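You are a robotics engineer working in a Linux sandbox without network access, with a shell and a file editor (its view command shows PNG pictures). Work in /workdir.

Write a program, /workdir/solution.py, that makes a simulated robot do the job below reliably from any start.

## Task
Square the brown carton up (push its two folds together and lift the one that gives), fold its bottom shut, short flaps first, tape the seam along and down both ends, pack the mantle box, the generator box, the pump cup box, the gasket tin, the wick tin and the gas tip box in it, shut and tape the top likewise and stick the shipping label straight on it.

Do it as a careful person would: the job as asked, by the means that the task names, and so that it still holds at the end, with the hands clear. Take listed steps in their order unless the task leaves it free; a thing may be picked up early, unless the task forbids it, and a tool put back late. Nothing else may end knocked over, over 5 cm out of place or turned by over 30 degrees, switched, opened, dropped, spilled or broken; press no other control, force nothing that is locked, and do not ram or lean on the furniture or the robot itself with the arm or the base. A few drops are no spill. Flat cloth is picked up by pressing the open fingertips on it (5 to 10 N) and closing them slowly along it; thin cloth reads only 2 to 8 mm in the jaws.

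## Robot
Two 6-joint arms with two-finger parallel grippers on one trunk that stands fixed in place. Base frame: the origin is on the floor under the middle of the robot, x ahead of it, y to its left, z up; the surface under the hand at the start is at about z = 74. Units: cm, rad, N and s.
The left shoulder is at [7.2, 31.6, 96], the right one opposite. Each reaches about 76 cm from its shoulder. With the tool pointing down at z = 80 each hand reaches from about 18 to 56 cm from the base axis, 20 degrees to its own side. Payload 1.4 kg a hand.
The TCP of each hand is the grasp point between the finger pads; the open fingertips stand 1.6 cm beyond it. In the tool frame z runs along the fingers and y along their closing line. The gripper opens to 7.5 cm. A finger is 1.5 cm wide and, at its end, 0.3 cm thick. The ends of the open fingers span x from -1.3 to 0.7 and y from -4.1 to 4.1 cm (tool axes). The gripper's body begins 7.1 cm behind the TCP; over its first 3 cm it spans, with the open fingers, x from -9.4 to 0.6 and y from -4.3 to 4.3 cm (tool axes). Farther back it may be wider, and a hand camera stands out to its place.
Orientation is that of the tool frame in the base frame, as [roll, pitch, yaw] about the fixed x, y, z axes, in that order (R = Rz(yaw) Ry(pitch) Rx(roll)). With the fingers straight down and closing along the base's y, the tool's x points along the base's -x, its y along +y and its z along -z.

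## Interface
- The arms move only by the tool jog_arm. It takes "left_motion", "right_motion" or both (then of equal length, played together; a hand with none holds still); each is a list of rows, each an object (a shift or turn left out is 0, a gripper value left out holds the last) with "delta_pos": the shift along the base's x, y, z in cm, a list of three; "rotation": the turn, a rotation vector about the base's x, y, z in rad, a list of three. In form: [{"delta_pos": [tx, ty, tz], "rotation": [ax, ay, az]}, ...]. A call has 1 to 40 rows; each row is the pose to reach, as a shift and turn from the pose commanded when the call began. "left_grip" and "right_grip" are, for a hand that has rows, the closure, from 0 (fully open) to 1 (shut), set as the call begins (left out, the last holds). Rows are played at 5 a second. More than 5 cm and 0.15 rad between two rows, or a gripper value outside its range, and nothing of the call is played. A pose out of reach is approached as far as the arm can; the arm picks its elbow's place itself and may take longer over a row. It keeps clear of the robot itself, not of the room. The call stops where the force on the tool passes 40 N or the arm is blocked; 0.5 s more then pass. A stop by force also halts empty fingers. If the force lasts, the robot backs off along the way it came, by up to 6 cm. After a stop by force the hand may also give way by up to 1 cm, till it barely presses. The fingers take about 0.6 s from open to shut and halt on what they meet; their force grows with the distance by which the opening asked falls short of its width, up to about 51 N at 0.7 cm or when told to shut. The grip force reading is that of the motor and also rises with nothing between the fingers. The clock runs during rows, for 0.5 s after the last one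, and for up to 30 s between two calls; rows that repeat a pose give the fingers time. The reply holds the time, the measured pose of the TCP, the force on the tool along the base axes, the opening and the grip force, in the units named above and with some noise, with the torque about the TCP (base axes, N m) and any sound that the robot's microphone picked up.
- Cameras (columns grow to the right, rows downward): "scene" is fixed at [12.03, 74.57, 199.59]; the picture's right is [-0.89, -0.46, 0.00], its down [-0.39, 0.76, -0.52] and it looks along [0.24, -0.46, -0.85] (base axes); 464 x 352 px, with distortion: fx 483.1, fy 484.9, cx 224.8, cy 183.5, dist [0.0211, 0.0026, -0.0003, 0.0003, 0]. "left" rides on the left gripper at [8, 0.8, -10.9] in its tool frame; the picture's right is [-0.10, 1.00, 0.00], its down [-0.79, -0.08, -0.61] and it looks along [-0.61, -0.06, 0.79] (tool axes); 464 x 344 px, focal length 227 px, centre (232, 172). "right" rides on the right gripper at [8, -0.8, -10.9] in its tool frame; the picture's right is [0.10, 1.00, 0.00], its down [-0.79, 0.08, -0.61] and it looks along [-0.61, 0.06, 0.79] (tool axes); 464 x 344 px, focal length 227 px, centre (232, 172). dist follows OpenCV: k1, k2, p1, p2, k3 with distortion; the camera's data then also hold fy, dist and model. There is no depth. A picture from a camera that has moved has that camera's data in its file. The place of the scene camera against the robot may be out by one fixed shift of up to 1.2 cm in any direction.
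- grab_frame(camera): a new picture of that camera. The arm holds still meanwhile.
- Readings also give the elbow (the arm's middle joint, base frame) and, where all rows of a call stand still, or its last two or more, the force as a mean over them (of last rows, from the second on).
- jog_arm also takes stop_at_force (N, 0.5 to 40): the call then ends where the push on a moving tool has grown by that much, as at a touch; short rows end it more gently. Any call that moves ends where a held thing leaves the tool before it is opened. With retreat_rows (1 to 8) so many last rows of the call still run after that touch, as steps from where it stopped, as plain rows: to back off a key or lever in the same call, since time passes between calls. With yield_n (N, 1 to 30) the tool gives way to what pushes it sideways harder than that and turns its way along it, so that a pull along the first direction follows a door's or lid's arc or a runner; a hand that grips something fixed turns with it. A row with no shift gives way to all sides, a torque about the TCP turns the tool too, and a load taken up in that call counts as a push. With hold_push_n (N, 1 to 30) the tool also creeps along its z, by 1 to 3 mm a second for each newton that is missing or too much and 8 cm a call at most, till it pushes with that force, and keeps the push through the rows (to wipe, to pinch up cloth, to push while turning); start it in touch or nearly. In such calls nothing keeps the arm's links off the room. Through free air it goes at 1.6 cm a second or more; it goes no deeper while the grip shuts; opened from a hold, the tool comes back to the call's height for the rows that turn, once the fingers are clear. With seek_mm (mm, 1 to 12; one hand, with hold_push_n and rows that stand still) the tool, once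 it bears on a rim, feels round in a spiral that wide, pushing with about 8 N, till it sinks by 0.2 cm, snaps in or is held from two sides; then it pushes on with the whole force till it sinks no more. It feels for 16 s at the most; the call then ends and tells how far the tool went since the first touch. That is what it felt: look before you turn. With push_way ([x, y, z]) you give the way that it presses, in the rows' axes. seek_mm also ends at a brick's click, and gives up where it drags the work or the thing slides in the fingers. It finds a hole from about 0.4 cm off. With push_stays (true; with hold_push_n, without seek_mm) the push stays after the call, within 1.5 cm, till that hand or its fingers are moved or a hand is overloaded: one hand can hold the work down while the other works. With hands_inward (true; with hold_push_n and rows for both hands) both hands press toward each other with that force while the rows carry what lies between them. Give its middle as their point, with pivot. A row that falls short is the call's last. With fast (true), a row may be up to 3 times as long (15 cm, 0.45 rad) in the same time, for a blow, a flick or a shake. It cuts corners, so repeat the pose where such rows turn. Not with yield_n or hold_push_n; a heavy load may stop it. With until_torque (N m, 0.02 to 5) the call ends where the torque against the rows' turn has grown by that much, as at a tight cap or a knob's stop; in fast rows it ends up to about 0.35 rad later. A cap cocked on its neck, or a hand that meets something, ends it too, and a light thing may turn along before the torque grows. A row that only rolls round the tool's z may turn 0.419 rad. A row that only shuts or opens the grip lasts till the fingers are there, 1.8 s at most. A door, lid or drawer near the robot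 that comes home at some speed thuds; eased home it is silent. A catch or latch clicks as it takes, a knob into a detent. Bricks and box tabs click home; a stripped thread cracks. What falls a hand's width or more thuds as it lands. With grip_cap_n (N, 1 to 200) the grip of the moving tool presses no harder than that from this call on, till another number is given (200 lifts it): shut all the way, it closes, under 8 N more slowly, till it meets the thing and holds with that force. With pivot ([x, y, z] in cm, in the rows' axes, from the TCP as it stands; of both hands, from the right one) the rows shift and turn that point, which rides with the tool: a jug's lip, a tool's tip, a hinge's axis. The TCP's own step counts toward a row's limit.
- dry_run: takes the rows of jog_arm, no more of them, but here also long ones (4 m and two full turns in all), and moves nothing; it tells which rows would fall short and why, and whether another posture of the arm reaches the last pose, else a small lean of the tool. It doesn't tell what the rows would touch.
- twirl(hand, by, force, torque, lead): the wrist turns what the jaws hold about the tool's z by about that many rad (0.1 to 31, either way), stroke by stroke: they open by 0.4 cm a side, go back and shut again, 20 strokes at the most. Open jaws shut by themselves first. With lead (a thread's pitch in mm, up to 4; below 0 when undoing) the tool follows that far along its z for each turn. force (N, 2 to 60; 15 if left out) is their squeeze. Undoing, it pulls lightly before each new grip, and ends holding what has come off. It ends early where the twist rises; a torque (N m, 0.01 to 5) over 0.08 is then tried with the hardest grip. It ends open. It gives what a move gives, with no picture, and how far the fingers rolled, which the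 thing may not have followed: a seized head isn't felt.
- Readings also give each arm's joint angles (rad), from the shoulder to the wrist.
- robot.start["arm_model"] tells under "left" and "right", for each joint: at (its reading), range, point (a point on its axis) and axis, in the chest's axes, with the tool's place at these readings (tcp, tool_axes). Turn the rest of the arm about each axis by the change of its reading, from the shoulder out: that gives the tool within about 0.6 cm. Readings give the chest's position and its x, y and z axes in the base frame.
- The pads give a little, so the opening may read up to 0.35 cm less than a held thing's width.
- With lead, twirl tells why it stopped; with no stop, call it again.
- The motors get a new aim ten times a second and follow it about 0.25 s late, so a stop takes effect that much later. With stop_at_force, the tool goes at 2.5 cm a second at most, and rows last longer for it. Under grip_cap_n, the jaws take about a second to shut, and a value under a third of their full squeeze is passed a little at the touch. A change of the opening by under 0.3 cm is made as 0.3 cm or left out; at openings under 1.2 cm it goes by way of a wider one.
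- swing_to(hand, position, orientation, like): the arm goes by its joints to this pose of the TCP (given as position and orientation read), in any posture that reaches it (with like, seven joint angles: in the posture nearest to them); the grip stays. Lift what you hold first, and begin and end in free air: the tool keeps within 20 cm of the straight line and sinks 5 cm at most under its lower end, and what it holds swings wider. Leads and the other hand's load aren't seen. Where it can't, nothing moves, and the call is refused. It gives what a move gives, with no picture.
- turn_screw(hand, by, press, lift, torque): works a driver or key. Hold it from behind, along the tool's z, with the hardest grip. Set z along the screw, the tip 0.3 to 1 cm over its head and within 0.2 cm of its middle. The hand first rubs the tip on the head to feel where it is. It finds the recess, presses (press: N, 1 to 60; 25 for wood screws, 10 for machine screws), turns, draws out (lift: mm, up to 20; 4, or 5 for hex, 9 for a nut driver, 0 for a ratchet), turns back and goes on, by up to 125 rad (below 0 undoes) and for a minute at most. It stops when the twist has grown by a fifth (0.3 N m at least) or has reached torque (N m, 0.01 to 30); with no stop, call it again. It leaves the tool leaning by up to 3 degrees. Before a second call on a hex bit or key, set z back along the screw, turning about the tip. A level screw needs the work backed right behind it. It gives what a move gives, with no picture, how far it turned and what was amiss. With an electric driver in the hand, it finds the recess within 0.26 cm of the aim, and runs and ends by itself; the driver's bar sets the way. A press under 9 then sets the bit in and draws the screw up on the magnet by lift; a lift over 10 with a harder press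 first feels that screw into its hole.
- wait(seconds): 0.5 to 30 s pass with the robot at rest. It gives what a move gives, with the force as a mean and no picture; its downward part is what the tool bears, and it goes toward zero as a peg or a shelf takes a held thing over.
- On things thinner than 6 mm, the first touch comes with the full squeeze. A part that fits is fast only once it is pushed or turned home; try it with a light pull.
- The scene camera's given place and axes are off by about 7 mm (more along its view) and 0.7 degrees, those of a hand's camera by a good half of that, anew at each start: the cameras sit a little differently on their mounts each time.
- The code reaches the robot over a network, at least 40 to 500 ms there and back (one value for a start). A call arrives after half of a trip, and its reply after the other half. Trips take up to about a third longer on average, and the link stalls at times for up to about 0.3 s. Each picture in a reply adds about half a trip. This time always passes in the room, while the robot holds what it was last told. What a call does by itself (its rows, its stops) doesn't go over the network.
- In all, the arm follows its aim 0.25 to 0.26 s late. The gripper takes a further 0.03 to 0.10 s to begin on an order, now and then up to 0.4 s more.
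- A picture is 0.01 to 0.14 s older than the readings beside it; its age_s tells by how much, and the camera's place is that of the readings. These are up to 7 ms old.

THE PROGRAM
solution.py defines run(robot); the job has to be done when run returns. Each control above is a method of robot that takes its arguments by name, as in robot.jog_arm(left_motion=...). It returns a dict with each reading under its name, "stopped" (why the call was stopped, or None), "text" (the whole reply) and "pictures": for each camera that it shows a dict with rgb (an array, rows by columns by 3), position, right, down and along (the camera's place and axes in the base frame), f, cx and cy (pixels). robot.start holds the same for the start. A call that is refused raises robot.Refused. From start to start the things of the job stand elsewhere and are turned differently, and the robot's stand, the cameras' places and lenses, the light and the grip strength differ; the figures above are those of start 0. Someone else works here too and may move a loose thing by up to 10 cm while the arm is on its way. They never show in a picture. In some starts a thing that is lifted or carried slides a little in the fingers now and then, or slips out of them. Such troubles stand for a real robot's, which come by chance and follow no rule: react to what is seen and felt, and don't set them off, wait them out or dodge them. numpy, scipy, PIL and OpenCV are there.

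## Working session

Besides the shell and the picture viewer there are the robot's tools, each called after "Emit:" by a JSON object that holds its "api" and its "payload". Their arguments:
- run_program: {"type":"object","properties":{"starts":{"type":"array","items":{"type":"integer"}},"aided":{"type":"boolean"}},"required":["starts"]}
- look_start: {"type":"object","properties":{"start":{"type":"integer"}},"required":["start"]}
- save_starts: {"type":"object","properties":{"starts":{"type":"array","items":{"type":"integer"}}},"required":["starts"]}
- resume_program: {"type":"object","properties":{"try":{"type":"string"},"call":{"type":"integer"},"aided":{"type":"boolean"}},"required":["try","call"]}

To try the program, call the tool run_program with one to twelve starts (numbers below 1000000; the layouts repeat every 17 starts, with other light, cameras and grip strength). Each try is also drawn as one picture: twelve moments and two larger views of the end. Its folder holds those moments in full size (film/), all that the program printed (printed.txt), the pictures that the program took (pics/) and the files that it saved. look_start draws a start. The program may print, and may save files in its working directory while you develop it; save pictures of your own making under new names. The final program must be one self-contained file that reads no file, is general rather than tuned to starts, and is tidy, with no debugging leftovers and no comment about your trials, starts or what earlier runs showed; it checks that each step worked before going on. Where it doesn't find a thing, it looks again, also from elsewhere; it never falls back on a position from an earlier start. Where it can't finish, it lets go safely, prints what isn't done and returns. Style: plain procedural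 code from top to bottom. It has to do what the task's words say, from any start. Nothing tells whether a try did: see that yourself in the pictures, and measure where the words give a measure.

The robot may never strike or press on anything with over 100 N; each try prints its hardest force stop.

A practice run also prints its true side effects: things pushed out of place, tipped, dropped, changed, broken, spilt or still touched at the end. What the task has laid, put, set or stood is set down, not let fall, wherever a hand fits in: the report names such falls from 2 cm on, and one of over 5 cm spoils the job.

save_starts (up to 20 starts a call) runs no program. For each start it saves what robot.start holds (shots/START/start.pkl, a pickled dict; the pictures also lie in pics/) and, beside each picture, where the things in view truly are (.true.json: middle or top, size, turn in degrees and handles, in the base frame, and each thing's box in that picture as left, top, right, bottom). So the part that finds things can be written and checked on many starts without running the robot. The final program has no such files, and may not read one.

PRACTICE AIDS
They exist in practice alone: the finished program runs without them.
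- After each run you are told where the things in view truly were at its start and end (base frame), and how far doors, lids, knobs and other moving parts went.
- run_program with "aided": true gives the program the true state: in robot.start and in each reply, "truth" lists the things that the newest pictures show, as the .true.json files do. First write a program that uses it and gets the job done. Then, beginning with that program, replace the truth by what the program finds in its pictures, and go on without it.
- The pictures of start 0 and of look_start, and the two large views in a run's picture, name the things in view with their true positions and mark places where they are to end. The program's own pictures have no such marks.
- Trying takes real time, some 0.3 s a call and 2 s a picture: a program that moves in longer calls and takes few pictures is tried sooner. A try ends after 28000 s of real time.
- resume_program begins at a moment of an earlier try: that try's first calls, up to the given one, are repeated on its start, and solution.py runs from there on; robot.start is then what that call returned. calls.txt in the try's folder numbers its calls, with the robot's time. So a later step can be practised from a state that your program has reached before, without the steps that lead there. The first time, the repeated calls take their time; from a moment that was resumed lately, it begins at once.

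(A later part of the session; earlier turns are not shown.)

```bash
cd /workdir && cat p/p3*.py p/p6*.py
```

```text
# ---------------------------------------------------------------- pictures

FOCAL, CENTRE = 227.2, vec(231.5, 171.5)
MOUNT = {hand: (vec(8.0, 0.8 * s, -10.93), tool(vec(-0.6093, -0.0598 * s, 0.7907), vec(-0.0977 * s, 0.9952, 0)))
         for hand, s in SIDE.items()}
FINGER_ENDS = np.array([[0.6, -3.9, 1.5], [0.6, 3.86, 1.5]])          # of the open jaws, in the tool's axes
MARK = vec(46.5, 24, 75)
OWN_HAND = np.array([[168, 128], [186, 148], [182, 235], [275, 235], [275, 148], [292, 125], [320, 150], [400, 205],
                     [435, 260], [464, 344], [0, 344], [20, 265], [60, 210], [140, 152]])

white = {hand: np.zeros(2) for hand in SIDE}                 # each camera's colour cast


def make_view(hand, picture, jaws_open=True):
    """A picture with the joint readings that it was taken at and a mask of what the hand leaves free."""
    place, axes = MOUNT[hand]
    R = np.array([picture[key] for key in ('right', 'down', 'along')]).T @ axes.T
    q = inverse(hand, np.array(picture['position']) - R @ place + base_error[hand], R)
    rgb = np.asarray(picture['rgb'], np.uint8)
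    free = np.ones(rgb.shape[:2], np.uint8)
    cv2.fillPoly(free, [OWN_HAND], 0)
    if not jaws_open:
        free[125:, 100:364] = 0
    view = {'hand': hand, 'q': q + give(own_weight(hand, q)), 'rgb': rgb, 'free': free}
    view['camera'] = camera_pose(view)
    return view


def mounted(hand):
    """The camera's place and axes in the tool's."""
    return MOUNT[hand][0] + mount_error[hand][:3], MOUNT[hand][1] @ rotation(mount_error[hand][3:])


def camera_pose(view):
    p, R = forward(view['hand'], view['q'] + joint_error[view['hand']])[:2]
    place, axes = mounted(view['hand'])
    return p + R @ place, R @ axes


def project(camera, points):
    """Pixels of points; those behind the camera land far outside the picture."""
    local = (points - camera[0]) @ camera[1]
    return np.where(local[..., 2:] > 1, CENTRE + FOCAL * local[..., :2] / np.maximum(local[..., 2:], 1), -9999)


def sample(image, pixels):
    """Values of an image at an array of pixels with two leading axes; 0 outside."""
    return cv2.remap(image, pixels.astype(np.float32), None, cv2.INTER_LINEAR)


def features(view):
    """Rays to and descriptors of the distinct points of a picture."""
    points, codes = cv2.SIFT_create(0, 3, 0.015).detectAndCompute(cv2.cvtColor(view['rgb'], cv2.COLOR_RGB2GRAY), view['free'])
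    if len(points) < 2:
        return np.zeros((2, 3)) + Z, np.zeros((2, 128))
    rays = np.c_[(np.array([point.pt for point in points]) - 0.25 - CENTRE) / FOCAL, np.ones(len(points))]
    return rays / np.linalg.norm(rays, axis=1, keepdims=True), np.sqrt(codes / codes.sum(1, keepdims=True))


def epipolar(cameras, pairs):
    """By how many pixels each pair of rays misses meeting."""
    i, j, a, b = pairs
    places, axes = (np.array(part) for part in zip(*cameras))
    a, b, base = np.einsum('nij,nj->ni', axes[i], a), np.einsum('nij,nj->ni', axes[j], b), places[j] - places[i]
    return FOCAL * (np.cross(a, b) * base).sum(1) / np.sqrt((np.cross(base, a) ** 2 + np.cross(base, b) ** 2).sum(1))


def match(views):
    """Pairs of rays from two views that seem to show the same point."""
    found = [features(view) for view in views]
    parts = []
    for i, (rays, codes) in enumerate(found):
        for j, (other_rays, other_codes) in enumerate(found[:i]):
            unlike = 1 - codes @ other_codes.T
            best, two = unlike.argmin(1), np.partition(unlike, 1, axis=1)
            sure = (two[:, 0] < 0.6 * two[:, 1]) & (unlike.argmin(0)[best] == np.arange(len(best)))
            parts.append((np.full(sure.sum(), i), np.full(sure.sum(), j), rays[sure], other_rays[best[sure]]))
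    pairs = [np.concatenate(part) for part in zip(*parts)]
    near = np.abs(epipolar([view['camera'] for view in views], pairs)) < 28
    return [part[near] for part in pairs]


def finger_ends(views):
    """Pixels of the two fingertips, which stay dark while the background changes."""
    bright = np.percentile([view['rgb'].max(2) for view in views], 85, axis=0).astype(np.float32)
    ends = []
    for column, row in project(MOUNT[views[0]['hand']], FINGER_ENDS).round().astype(int):
        patch = cv2.resize(bright[row - 16:row + 24, column - 20:column + 20], None, fx=4, fy=4)
        dark = patch < (np.percentile(patch, 3) + np.median(patch[:60])) / 2
        _, parts, sizes, _ = cv2.connectedComponentsWithStats(dark.astype(np.uint8))
        rows, columns = np.nonzero(parts == 1 + sizes[1:, cv2.CC_STAT_AREA].argmax())
        ends.append((column - 20.375 + columns[rows < rows.min() + 12].mean() / 4, row - 16.375 + rows.min() / 4))
    return np.array(ends)


def improve(misses, x, prior, spread, scale, trust):
    """One robust Gauss-Newton step. misses(x) are in pixels; those far beyond the scale count little."""
    r = misses(x)
    J = np.array([(misses(x + 1e-4 * spread * e) - r) / 1e-4 for e in np.eye(len(x))]).T
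    weights = trust / scale ** 2 / (1 + (r / scale) ** 2) ** 2
    return x - spread * np.linalg.solve(J.T @ (J * weights[:, None]) + np.eye(len(x)), J.T @ (weights * r) + (x - prior) / spread)


def look(hand):
    picture = link['robot'].grab_frame(camera=hand)['pictures'][hand]
    return make_view(hand, picture, width(hand) > OPEN - 0.5)


def viewpoint(hand, target, offset):
    """A pose that puts the camera at an offset from the target and shows that clear of the fingers."""
    for nearer in (0, 3, 6, 9, 12):
        place = target + offset - nearer * outward(hand, target + offset)
        sight = tool(target - place, -outward(hand, target) - Z)
        R = turn(sight[:, 1], 17) @ sight
        if margin(hand, place - R @ MOUNT[hand][0], R) > 0.06:
            break
    return place - R @ MOUNT[hand][0], R


def watch(target, hands=SIDE, offset=vec(-16, 19, 26)):
    """Views of a place, each hand's from its own side."""
    swing({hand: [viewpoint(hand, target, offset * (1, SIDE[hand], 1))] for hand in hands}, jaws=dict.fromkeys(hands, OPEN), hold=3)
    for hand in hands:
        if np.linalg.norm(pose(hand)[0] - aim[hand][0]) > 1:
            restart(hand)
    return [look(hand) for hand in hands]


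def adopt(errors):
    """Set the errors of both arms. The readings are true, or nearly so, at one mark on the table."""
    for hand, values in zip(SIDE, errors.reshape(2, -1)):
        joint_error[hand], mount_error[hand], base_error[hand] = values[:6], values[6:12], ZERO
        mark = MARK * (1, SIDE[hand], 1)
        q = inverse(hand, mark, tool(-Z, -X))
        base_error[hand] = mark + values[12:] - forward(hand, q + values[:6] + give(own_weight(hand, q)))[0]


def calibrate(views):
    """Find the errors of the joints' readings and of the cameras' mounts from how the views agree."""
    pairs = match(views)
    if len(pairs[0]) < 200:
        raise Trouble('the pictures show too little to calibrate the arms')
    ends = {hand: finger_ends([view for view in views if view['hand'] == hand]) for hand in SIDE}

    def misses(errors):
        adopt(errors)
        tips = [project(mounted(hand), FINGER_ENDS) - ends[hand] for hand in SIDE]
        return np.r_[epipolar([camera_pose(view) for view in views], pairs), np.tile(np.ravel(tips), 40) / 2]

    spread = np.tile(np.r_[np.radians([0.3, 0.3, 0.3, 2, 1.7, 2]), [0.25] * 3, [0.004] * 3, [0.2] * 3], 2)
    errors = np.zeros(len(spread))
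    for scale in (20, 14, 10, 6, 4, 3, 2, 1.5, 1, 1):
        errors = improve(misses, errors, 0, spread, scale, 0.08)
    agreed = np.median(np.abs(misses(errors))) < 1.5
    for hand in SIDE:
        command[hand] = (command[hand][0] + base_error[hand], command[hand][1])
        aim[hand] = pose(hand) + (ZERO,)
    for view in views:
        view['camera'] = camera_pose(view)
    if not agreed:
        raise Trouble('the views do not agree')


# ---------------------------------------------------------------- looking round

SURVEY = np.array([[0.89, -0.22, 1.59, 1.32, 2.13, -0.49], [0.68, -0.19, 1.93, 1.4, 2.36, -1.0],
                   [1.0, -0.06, 2.47, 1.24, 2.45, -0.47], [0.62, 0.11, 2.37, -0.23, 2.34, -1.66],
                   [0.08, 0.66, 0.88, 1.41, 1.03, -0.98], [0.34, 0.55, 0.97, 1.18, 1.64, 0.56],
                   [0.08, 0.74, 0.95, 1.42, 0.82, 1.33], [-0.22, 0.34, 1.34, 1.13, 1.52, 1.49],
                   [0.08, 0.56, 1.49, 0.59, 0.85, 1.43], [0.06, -0.27, 2.52, 0.27, 1.02, 1.28],
                   [-0.53, -0.58, 2.1, 1.18, 0.96, 0.71], [-0.38, -0.31, 1.56, 1.35, 1.28, 0.3]])
known = {}                        # where things were seen last, or are expected: x, y, heading and more


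def survey():
    views = []
    for q in SURVEY:
        swing({hand: [forward(hand, q)[:2]] for hand in SIDE}, jaws=dict.fromkeys(SIDE, OPEN), hold=3)
        views += [look(hand) for hand in SIDE]
    calibrate(views)
    balance(views)
    take_stock(views)


def take_stock(views):
    def note(name, found):
        known[name] = found[0]

    coloured = [name for name in ORDER if ORDER[name][0] in HUES]
    for name in coloured:
        note(name, find_item(name, views, GRID[..., 1] > 0))
    middle = np.median([known[name] for name in coloured], axis=0)
    note('order board', find_board(ORDER_BOARD, views, within(middle, 9), range(0, 180, 4)))
    for name in ORDER.keys() - coloured:
        note(name, find_item(name, views, inside(ORDER_BOARD, known['order board'])))
    note('gun', find_gun(views, GRID[..., 1] < 0))
    note('label', find_label(views, within(known['gun'][:2] - (14, 10), 16)))
    note('tool board', find_board(TOOL_BOARD, views, within(known['label'][:2] + (0.5, 8.5), 4), known['label'][2] + np.arange(-6, 7, 2)))
    known['sheet'] = sheet_foot(views)
    known['table edge'] = known['tool board'][0] - 19.5
    note('flat', find_flat(views, room_map() > 0))


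def room_map():
    """How far each cell between the boards is from them."""
    between_boards = (GRID[..., 1] > known['tool board'][1]) & (GRID[..., 1] < known['order board'][1])
    free = between_boards & ~inside(ORDER_BOARD, known['order board']) & ~inside(TOOL_BOARD, known['tool board'])
    return CELL * (cv2.distanceTransform(free.astype(np.uint8), cv2.DIST_L2, 5) - cv2.distanceTransform(1 - free.astype(np.uint8), cv2.DIST_L2, 5))


def free_place(outline, wish, room=1.5):
    """The place beside the wished one where an outline has so much room between the boards, or the most."""
    rim = np.vstack([np.linspace(a, b, 40) for a, b in zip(outline, np.roll(outline, 1, 0))]) @ turn(Z, wish[2]).T
    shifts = np.arange(-20, 20, 0.25)
    cells = (rim[:, :2] + wish[:2] + shifts[:, None, None] * Y[:2] - GRID[0, 0, :2]) / CELL
    rooms = sample(room_map(), cells[..., ::-1]).min(1)
    return wish + shifts[np.argmax(np.minimum(rooms, room) - 0.01 * np.abs(shifts))] * Y


def frame(place, z=0):
    """Middle, forward axis and left axis of something that lies level."""
    return vec(place[0], place[1], z), direction(place[2]), direction(place[2] + 90)


# ---------------------------------------------------------------- squaring the carton

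def see_flat():
    for offset in (vec(-14, 19, 33), vec(-20, 14, 38), vec(-8, 22, 30)):
        views = watch(frame(known['flat'], TABLE)[0], offset=offset)
        place, score = fit(placed(FLAT_CARTON), known['flat'], [1.5, 1.5, 4], views, 'tan')
        if score < 0.33:
            place, score = find_flat(views, room_map() > 0)
        if score > 0.33:
            known['flat'] = vec(place[0], place[1], wrapped(place[2]))
            return known['flat']
    raise Trouble('the flat carton is not to be seen')


def drag_flat(start, goal):
    """Press a finger of each hand on the flat carton and slide it."""
    def spot(hand, place):
        return frame(place, 75)[0] + turn(Z, place[2] - (start[2] + goal[2]) / 2) @ vec(0, 13 * SIDE[hand], 0)

    def press(place, up=0, force=0, drag=0):
        def waypoint(hand):
            p, way = spot(hand, place) + up * Z, unit(spot(hand, goal) - spot(hand, start))
            return leaning(hand, p, tool(tilted(outward(hand, p), 10), -X), drag * way - force * Z)
        return waypoint

    swing({hand: [press(start, 5)(hand)] for hand in SIDE}, jaws=dict.fromkeys(SIDE, 0))
    both(press(start, 1.2), step=1)
    both(press(start), press(start, 0, 7), step=0.4)
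    both(*[press(place, 0, 7, 3) for place in np.linspace(start, goal, 5)], step=0.9, hold=2)
    both(press(goal), press(goal, 6), step=1.5)


def lay_out():
    """Bring the flat carton to where both hands can work on it."""
    for _ in range(5):
        place = see_flat()
        goal = free_place(FLAT, vec(min(51, known['sheet'] - 13.3), place[1], 0))
        if abs(place[0] - goal[0]) < 1.5 and abs(place[1] - goal[1]) < 2 and abs(place[2]) < 5:
            return
        drag_flat(place, goal)
        known['flat'] = goal
    raise Trouble('the flat carton does not slide into place')


def on_flap(ahead, left, pitch):
    """Axes for jaws that take the flat carton's near flap by its faces."""
    return tool(tilted(ahead, 90 - pitch) * cos(12) + left * sin(12), -left)


def hook_flap():
    """Get a finger of the right hand under the upper layer's long flap while the left holds the carton, and grip it."""
    for _ in range(4):
        middle, ahead, left = frame(known['flat'], TABLE)
        R = on_flap(ahead, left, 33)

        def finger(along, up, force=ZERO, R=R, opening=OPEN):
            return tipped(middle - 6.5 * left + along * ahead + up * Z + (opening / 2 + 0.3) * R[:, 1] * np.sign(R[2, 1]), R, force)

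        def pin(aside, up, force=0):
            return leaning('left', middle + (aside - 0.5) * left + 2.5 * ahead + up * Z, tool(0.45 * ahead - 0.9 * left - Z, -ahead), -force * Z)

        swing({'left': [pin(12, 10)], 'right': [finger(-13, 9)]}, jaws={'left': 0, 'right': OPEN})
        move({'left': [pin(0, 3)], 'right': [finger(-14, 2.5)]}, step=1.5)
        move({'left': [pin(0, 0.8), pin(0, 0.8, 12)], 'right': [finger(-14, 0.5), finger(-14, -0.9)]}, step=0.35, hold=1)
        floor = pose('right')[0][2] - finger(0, 0)[0][2]
        go('right', finger(-14, floor + 0.6), finger(-13, floor + 0.15), finger(-11, floor + 0.25), step=0.4)
        edge = (pose('right')[0] - finger(0, 0)[0]) @ ahead
        go('right', finger(edge + 0.1, floor + 1.4, ahead + Z), finger(edge + 3, floor + 0.9, 4 * ahead + Z), step=0.4)
        depth = (pose('right')[0] - finger(0, 0)[0]) @ ahead
        go('right', finger(depth, floor + 0.7), step=0.4)
        go('left', pin(0, 0.8), pin(0, 4), pin(12, 10), step=2)
        go('right', finger(depth + 1.2, floor + 7.5, R=on_flap(ahead, left, 29), opening=0.4), jaws=0, step=1, hold=4)
        if 0.12 < width('right') < 0.45:
            return
        go('right', finger(depth, floor + 1.5), finger(-14.5, 1.5), finger(-14, 9), jaws=OPEN, step=0.8)
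        lay_out()
    raise Trouble('the flap of the flat carton cannot be gripped')


def square_up():
    """Press the two folds toward each other and raise the upper layer, on past square because the card springs back."""
    _, ahead, left = frame(known['flat'])
    far = level(pose('right')[0]) + TABLE * Z + 24.7 * left + 23.5 * ahead            # where the left fold meets the table
    shift = far[1] - free_place(rectangle(25, 22), vec(far[0] - 12.5, min(far[1], 8) - 11, 0))[1] - 11

    def opened(angle, push=0, gap=0, up=0):
        pitch, bend = np.interp(angle, [15, 75], [24, 0]), np.interp(angle, [30, 75, 100, 130], [0, 12, 10, 13])
        along, normal = np.array([ahead, Z]) @ turn(left, pitch).T
        fold = far - 12.9 * along - np.interp(angle, [30, 90], [0, shift]) * left + CARD * normal
        held = fold - (15 * cos(angle) + 9.5) * left - 12 * along + (15 * sin(angle) + 0.4 + 7 * sin(bend)) * normal
        stop = fold - 2 * along
        force = push * unit(held - stop + np.interp(angle, [0, 40], [4, 0]) * normal)
        R = tool(0.4 * ahead - np.interp(angle, [40, 100], [0.05, 0.8]) * left - Z, -ahead)
        tip = stop + (0.6 + gap) * left + R[:, 2] * min(stop[2] - 74.5, 3) / -R[2, 2]
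        twist = turn(ahead, np.interp(angle, [2, 15, 40, 65], [0, 6, 6, 0]))
        return {'left': tipped(tip + up * Z, R, force),
                'right': (held, twist @ on_flap(ahead, left, pitch + bend), -force - np.interp(angle, [70, 100], [0, 7]) * Z)}.get

    swing({'left': [opened(2, gap=3.5, up=7)('left')], 'right': [opened(2)('right')]})
    go('left', opened(2, gap=3)('left'), step=1.5)
    go('left', opened(2)('left'), step=0.6)
    both(opened(2, 6), step=0.6)
    both(*[opened(angle, push) for angle, push in ((15, 7), (30, 8), (50, 8), (65, 7), (80, 6), (100, 4))], step=0.7, hold=2)
    both(opened(100, gap=5, up=4), opened(110, gap=12, up=10), opened(128, gap=17, up=18), step=1, hold=2)
    go('right', opened(110)('right'), opened(90)('right')[:2], step=1.2)
    if width('right') < 0.12:
        raise Trouble('the carton slipped from the fingers')


def stand_up():
    """Hang the squared carton from its flap, turn it lengthwise and set it down bottom up."""
    def held(pitch, yaw):
        return turn(Z, -yaw) @ turn(Y, pitch) @ on_flap(X, Y, 0)

    known['carton'], known['rim'] = np.r_[folding_place(), 0, 0, 0, 0, -5], BOTTOM_UP
    middle, ahead, left = frame(known['carton'], 99.2)
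    p, end, R = aim['right'][0], middle + ahead - 8.4 * left, held(96, 90 - known['carton'][2])
    go('right', (p + 7 * Z, held(25, 0)), (vec(39, p[1], 106), held(60, 0)), (vec(35, p[1] - 3, 105), held(76, 35)),
       (vec(38, end[1], 105), R), (end + 3 * Z, lean('right', end + 3 * Z, R, 0.04)), step=1.5, angle=0.07)
    go('right', (end, R), step=0.5, hold=2)
    grip('right', 3)
    go('right', (end + vec(-3, 0, 6), turn(Y, -10) @ R))
    see_carton((2, 2, 4, 10, 4, 4, 4, 6))
```

```bash
cd /workdir && cat p/p4*.py p/p5*.py
```

```text
# ---------------------------------------------------------------- finding things

HUES = {'tan': (57, 24, 0.16), 'red': (5, 24, 0.25), 'blue': (-125, 45, 0.13), 'green': (135, 35, 0.14),
        'yellow': (81, 11, 0.55), 'orange': (58, 18, 0.75)}          # hue, its tolerance, least saturation


def ramp(values, middle, span):
    return np.clip((values - middle) / span + 0.5, 0, 1)


def tones(view):
    return np.log(cv2.GaussianBlur(view['rgb'].astype(np.float32), (0, 0), 0.7) + 8)


def balance(views):
    """Take each camera's colour cast from the greys that fill most of its pictures."""
    for hand in SIDE:
        chroma = -np.diff(np.vstack([tones(view)[view['free'] > 0][::11] for view in views if view['hand'] == hand]))
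        for radius in (0.25, 0.15, 0.1, 0.08, 0.08):
            white[hand] = np.median(chroma[np.linalg.norm(chroma - white[hand], axis=1) < radius], axis=0)


def colour_map(view, colour):
    """How well each pixel has the colour, from 0 to 1."""
    if view.get('map for') != colour:
        tone = tones(view)
        a, b = np.moveaxis(-np.diff(tone) - white[view['hand']].astype(np.float32), 2, 0)
        saturation = np.hypot(a, b)
        if colour in HUES:
            hue, tolerance, least = HUES[colour]
            off = np.abs(wrapped(np.degrees(np.arctan2(b, a)) - hue))
            likeness = ramp(saturation, least, 0.6 * least) * ramp(-off, -tolerance, 0.6 * tolerance)
        else:
            wood = tone[..., 1][colour_map(view, 'tan') * view['free'] > 0.5]
            light = tone[..., 1] - (np.percentile(wood, 65) if len(wood) > 500 else np.median(tone[..., 1]))
            shade = {'white': ramp(light, 0.22, 0.15), 'black': ramp(-light, 0.4, 0.3), 'plain': 1}[colour]
            likeness = ramp(-saturation, -0.16, 0.1) * shade
        view['map'], view['map for'] = likeness, colour
    return view['map']


def edge_maps(view, colour, blur):
    """The slope of the colour's map, and the strength of any edges by twice their direction."""
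    if 'edges' not in view:
        tone = tones(view)
        planes = np.dstack([tone.mean(2), -1.5 * np.diff(tone)])
        dx, dy = (cv2.Sobel(planes, -1, i, 1 - i, scale=1 / 8) for i in (1, 0))
        doubled = np.dstack([(dx * dx - dy * dy).sum(2), 2 * (dx * dy).sum(2)])
        size = np.linalg.norm(doubled, axis=2, keepdims=True) ** 0.5
        view['edges'] = doubled / (size + 0.01) / (size + 0.07)
    if view.get('maps for') != (colour, blur):
        slopes = [cv2.Sobel(colour_map(view, colour), -1, i, 1 - i, scale=1 / 8) for i in (1, 0)]
        maps = np.dstack(slopes + [0.35 * view['edges']]) * view['free'][..., None]
        view['maps'], view['maps for'] = cv2.GaussianBlur(maps, (0, 0), blur) * np.float32(2.5 * math.hypot(blur, 1)), (colour, blur)
    return view['maps']


def covered(rays, corners, faces, before=np.inf):
    """Which rays meet one of the faces before so many of their lengths; all as seen from the camera."""
    hidden = np.zeros(len(rays), bool)
    for face in faces:
        v = corners[face]
        sides = np.cross(v, np.roll(v, -1, 0))
        normal = sides.sum(0)
        depth = normal @ v[0]
        hidden |= (rays @ sides.T * depth > 0).all(1) & (abs(depth) < before * np.abs(rays @ normal) + 1e-9)
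    return hidden


def spots_along(corners, edges, count):
    """About so many points on the edges: for each its two corners, and how far it lies from the first to the second."""
    lengths = [np.linalg.norm(corners[i] - corners[j]) for i, j in edges]
    spots = [(i, j, (k + 0.5) / n) for (i, j), length in zip(edges, lengths)
             for n in [math.ceil(count * length / sum(lengths))] for k in range(n)]
    return [np.array(column) for column in zip(*spots)]


def support(shapes, faces, spots, views, colour, blur):
    """How well the views bear out the edges of each of some like shapes, which is about 1 at best."""
    first, second, part = spots
    along = shapes[:, second] - shapes[:, first]
    points = shapes[:, first] + along * part[:, None]
    scores, count = np.zeros(len(shapes)), len(part) / 8
    for view in views:
        place = view['camera'][0]
        rays, corners = points[0] - place, shapes[0] - place
        seen = (sample(view['free'], project(view['camera'], points[:1]))[0] > 0) & ~covered(rays, corners, faces, 0.985)
        if seen.sum() < 5:
            continue
        across = np.cross(along[0, seen], rays[seen])
        across *= 0.008 * np.linalg.norm(rays[seen], axis=1, keepdims=True) / np.linalg.norm(across, axis=1, keepdims=True)
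        inward = 1.0 * covered(rays[seen] + across, corners, faces) - covered(rays[seen] - across, corners, faces)
        pixels = project(view['camera'], points[:, seen])
        tangent = project(view['camera'], points[:, seen] + 0.01 * along[:, seen]) - pixels
        dx, dy = np.moveaxis(tangent / (np.linalg.norm(tangent, axis=2, keepdims=True) + 1e-9), 2, 0)
        maps = np.moveaxis(sample(edge_maps(view, colour, blur), pixels), 2, 0)
        scores += (inward * (maps[0] * dy - maps[1] * dx) + maps[2] * (dy * dy - dx * dx) - 2 * maps[3] * dx * dy).sum(1) / 2
        count += seen.sum()
    return scores / count


def fit(model, x, spread, views, colour, rounds=16):
    """Fit a model, which maps parameters to corners and faces, to the views. Gives the parameters and their support."""
    x, scatter, random = np.array(x, float), np.diag(np.square(spread)), np.random.default_rng(0)
    prior = x.copy()
    corners, faces = model(x)
    spots = spots_along(corners, sorted({tuple(sorted(pair)) for face in faces for pair in zip(face, face[1:] + face[:1])}), 220)
    for blur in np.repeat([5, 3, 1.7, 0.8], rounds // 4):
        tries = np.vstack([x, random.multivariate_normal(x, scatter, 50 + 25 * len(x))])
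        scores = support(np.array([model(one)[0] for one in tries]), faces, spots, views, colour, blur)
        scores -= 0.004 * (((tries - prior) / spread) ** 2).sum(1)
        best = tries[np.argsort(-scores)[:len(tries) // 10]]
        scatter = 0.3 * scatter + 0.7 * (best - x).T @ (best - x) / len(best)
        x = best.mean(0)
    return x, scores.max()


def best_fit(model, starts, spread, views, colour, rounds=16):
    return max((fit(model, x, spread, views, colour, rounds) for x in starts), key=lambda found: found[1])


def prism(outline, low, high):
    """Corners and faces of an upright solid."""
    n = len(outline)
    sides = [[k, (k + 1) % n, n + (k + 1) % n, n + k] for k in range(n)]
    return np.vstack([outline + high * Z, outline + low * Z]), [list(range(n))] + (sides if low < high else [])


def rectangle(length, breadth):
    return np.array([[1, 1, 0], [-1, 1, 0], [-1, -1, 0], [1, -1, 0]]) * vec(length, breadth, 0) / 2


def circle(diameter):
    return np.array([[cos(angle), sin(angle), 0] for angle in range(0, 360, 24)]) * diameter / 2


def joined(*solids):
    starts = np.cumsum([0] + [len(corners) for corners, _ in solids])
    return (np.vstack([corners for corners, _ in solids]),
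            [[start + k for k in face] for start, (_, faces) in zip(starts, solids) for face in faces])


def placed(solid):
    """The model of a rigid thing, whose parameters are its x, y, heading and, if given, a change of height."""
    return lambda x: (solid[0] @ turn(Z, x[2]).T + vec(x[0], x[1], sum(x[3:])), solid[1])


CELL = 0.4
GRID = np.dstack(np.meshgrid(np.arange(14, 90, CELL), np.arange(-76, 76, CELL), [0], indexing='ij'))


def overhead(views, colour, height):
    """How well each cell of the grid has the colour, supposing that it lies at the height."""
    total, weight = 0, 0.05
    points = GRID + height * Z
    for view in views:
        pixels, sight = project(view['camera'], points), view['camera'][0] - points
        steep = sample(view['free'], pixels) * (sight[..., 2] / np.linalg.norm(sight, axis=2)) ** 4
        total, weight = total + steep * sample(colour_map(view, colour), pixels), weight + steep
    return (total / weight).astype(np.float32)


def likeliest(plan, outline, headings, allowed=1, rim=1.6):
    """Where and how turned an outline or a solid covers most of a plan, and least around it: x, y and heading."""
    corners, faces = outline if isinstance(outline, tuple) else prism(outline, 0, 0)
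    reach = math.ceil((np.linalg.norm(level(corners), axis=1).max() + rim) / CELL) + 2
    best = []
    for angle in headings:
        inner = np.zeros((2 * reach + 1,) * 2, np.uint8)
        cells = (corners @ turn(Z, angle).T)[:, 1::-1] / CELL + reach
        for face in faces:
            cv2.fillPoly(inner, [cells[face].round().astype(np.int32)], 1)
        around = (cv2.distanceTransform(1 - inner, cv2.DIST_L2, 3) < rim / CELL) & (inner == 0)
        response = cv2.filter2D(plan, -1, inner / inner.sum() - around / around.sum(), borderType=cv2.BORDER_CONSTANT) * allowed
        best.append((*GRID.reshape(-1, 3)[response.argmax(), :2], angle, response.max()))
    return np.array(max(best, key=lambda one: one[3]))


# ---------------------------------------------------------------- the things of the job

ORDER = {'mantle box': ('red', 7, 5, 3), 'generator box': ('blue', 9, 2.6, 2.4), 'pump cup box': ('green', 5, 4, 2.8),
         'gasket tin': ('yellow', 5, 5, 2.4), 'wick tin': ('black', 4.2, 4.2, 3.2), 'gas tip box': ('white', 4.2, 3.6, 2.6)}
ORDER_BOARD, TOOL_BOARD, FLAT, LABEL = rectangle(21, 32), rectangle(35, 30), rectangle(25.1, 37), rectangle(11.4, 7.6)
FEEDER_TOP, GUN_MIDDLE = 82.7, 78.1

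# The gun's red handle and hub as it lies, from its roller. The flat carton's short panel lies along its +y.
GUN = joined(prism(rectangle(12.6, 2.15) + vec(-22.85, 3.08, 0), 76.7, 79.5), prism(circle(7.3) + vec(-10.5, 5.86, 0), 80.45, 80.45))
FLAT_CARTON = joined(prism(rectangle(25.1, 21.75) - 7.625 * Y, 75.2, 75.2), prism(rectangle(24.8, 14.7) + 11.15 * Y, 74.9, 74.9))


def within(centre, radius):
    return np.linalg.norm(GRID[..., :2] - centre[:2], axis=2) < radius


def inside(outline, place, margin=0):
    """The cells of the grid that a rectangle covers, with a margin."""
    return (np.abs((GRID - vec(place[0], place[1], 0)) @ turn(Z, place[2])) <= outline.max(0) + margin).all(2)


def find_item(name, views, allowed):
    colour, length, breadth, height = ORDER[name]
    outline = circle(length) if 'tin' in name else rectangle(length, breadth)
    top = BOARD + height
    guess = likeliest(overhead(views, colour, top - 0.5), outline, [0] if 'tin' in name else range(0, 180, 15), allowed)
    solid = prism(outline, top if colour == 'white' else BOARD, top)
    return best_fit(placed(solid), [np.r_[guess[:2], guess[2] + quarter, 0] for quarter in (0, 90)[:1 + (0 < length - breadth < 1.5)]],
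                    [0.6, 0.6, 8, 0.15], views, colour)


def find_gun(views, allowed):
    guess = likeliest(overhead(views, 'red', 80), GUN, range(-60, 61, 6), allowed)
    return fit(placed(GUN), guess[:3], [0.8, 0.8, 3], views, 'red')


def find_label(views, allowed):
    guess = likeliest(overhead(views, 'white', FEEDER_TOP), LABEL, range(-45, 46, 9), allowed)
    return fit(placed(prism(LABEL, FEEDER_TOP, FEEDER_TOP)), np.r_[guess[:3], 0], [0.7, 0.7, 5, 0.2], views, 'white')


def find_board(outline, views, allowed, headings):
    guess = likeliest(overhead(views, 'tan', BOARD), outline, headings, allowed, rim=2.5)
    return fit(placed(prism(outline, TABLE, BOARD)), guess[:3], [1, 1, 3], views, 'tan')


def find_flat(views, allowed):
    guess = likeliest(overhead(views, 'tan', 75) * allowed, FLAT, range(-90, 90, 4), rim=2.5)
    return best_fit(placed(FLAT_CARTON), [guess[:3], guess[:3] + (0, 0, 180)], [0.8, 0.8, 2.5], views, 'tan')


def sheet_foot(views):
    """How near the instruction sheet comes."""
    sheet = cv2.erode(overhead(views, 'white', TABLE), np.ones((3, 15))) > 0.5
    return GRID[..., 0][sheet & (np.abs(GRID[..., 1]) < 18) & (GRID[..., 0] > 60)].min(initial=80) - CELL


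def open_carton(rim):
    """The model of a standing carton: its x, y, heading and shear, and how far its far, near, left and right flaps are folded."""
    def model(x):
        ahead, left = direction(x[2]), direction(x[2] + 90 + x[3])
        corners, faces = prism(vec(x[0], x[1], 0) + rectangle(22.6, 15.6)[:, :2] @ (ahead, left), TABLE, rim)
        flaps = []
        for (i, j), angle, drop in zip(((3, 0), (1, 2), (0, 1), (2, 3)), x[4:], (CARD, CARD, 0, 0)):
            along = unit(corners[j] - corners[i])
            inward = cross(Z, along)
            a, b = corners[[i, j]] + 0.15 * inward - drop * Z + np.outer((0.3 + drop, -0.3 - drop), along)
            reach = FLAP * (Z * cos(angle) + inward * sin(angle))
            flaps.append((np.array([a, b, b + reach, a + reach]), [[0, 1, 2, 3]]))
        return joined((corners, faces[1:]), *flaps)
    return model
```

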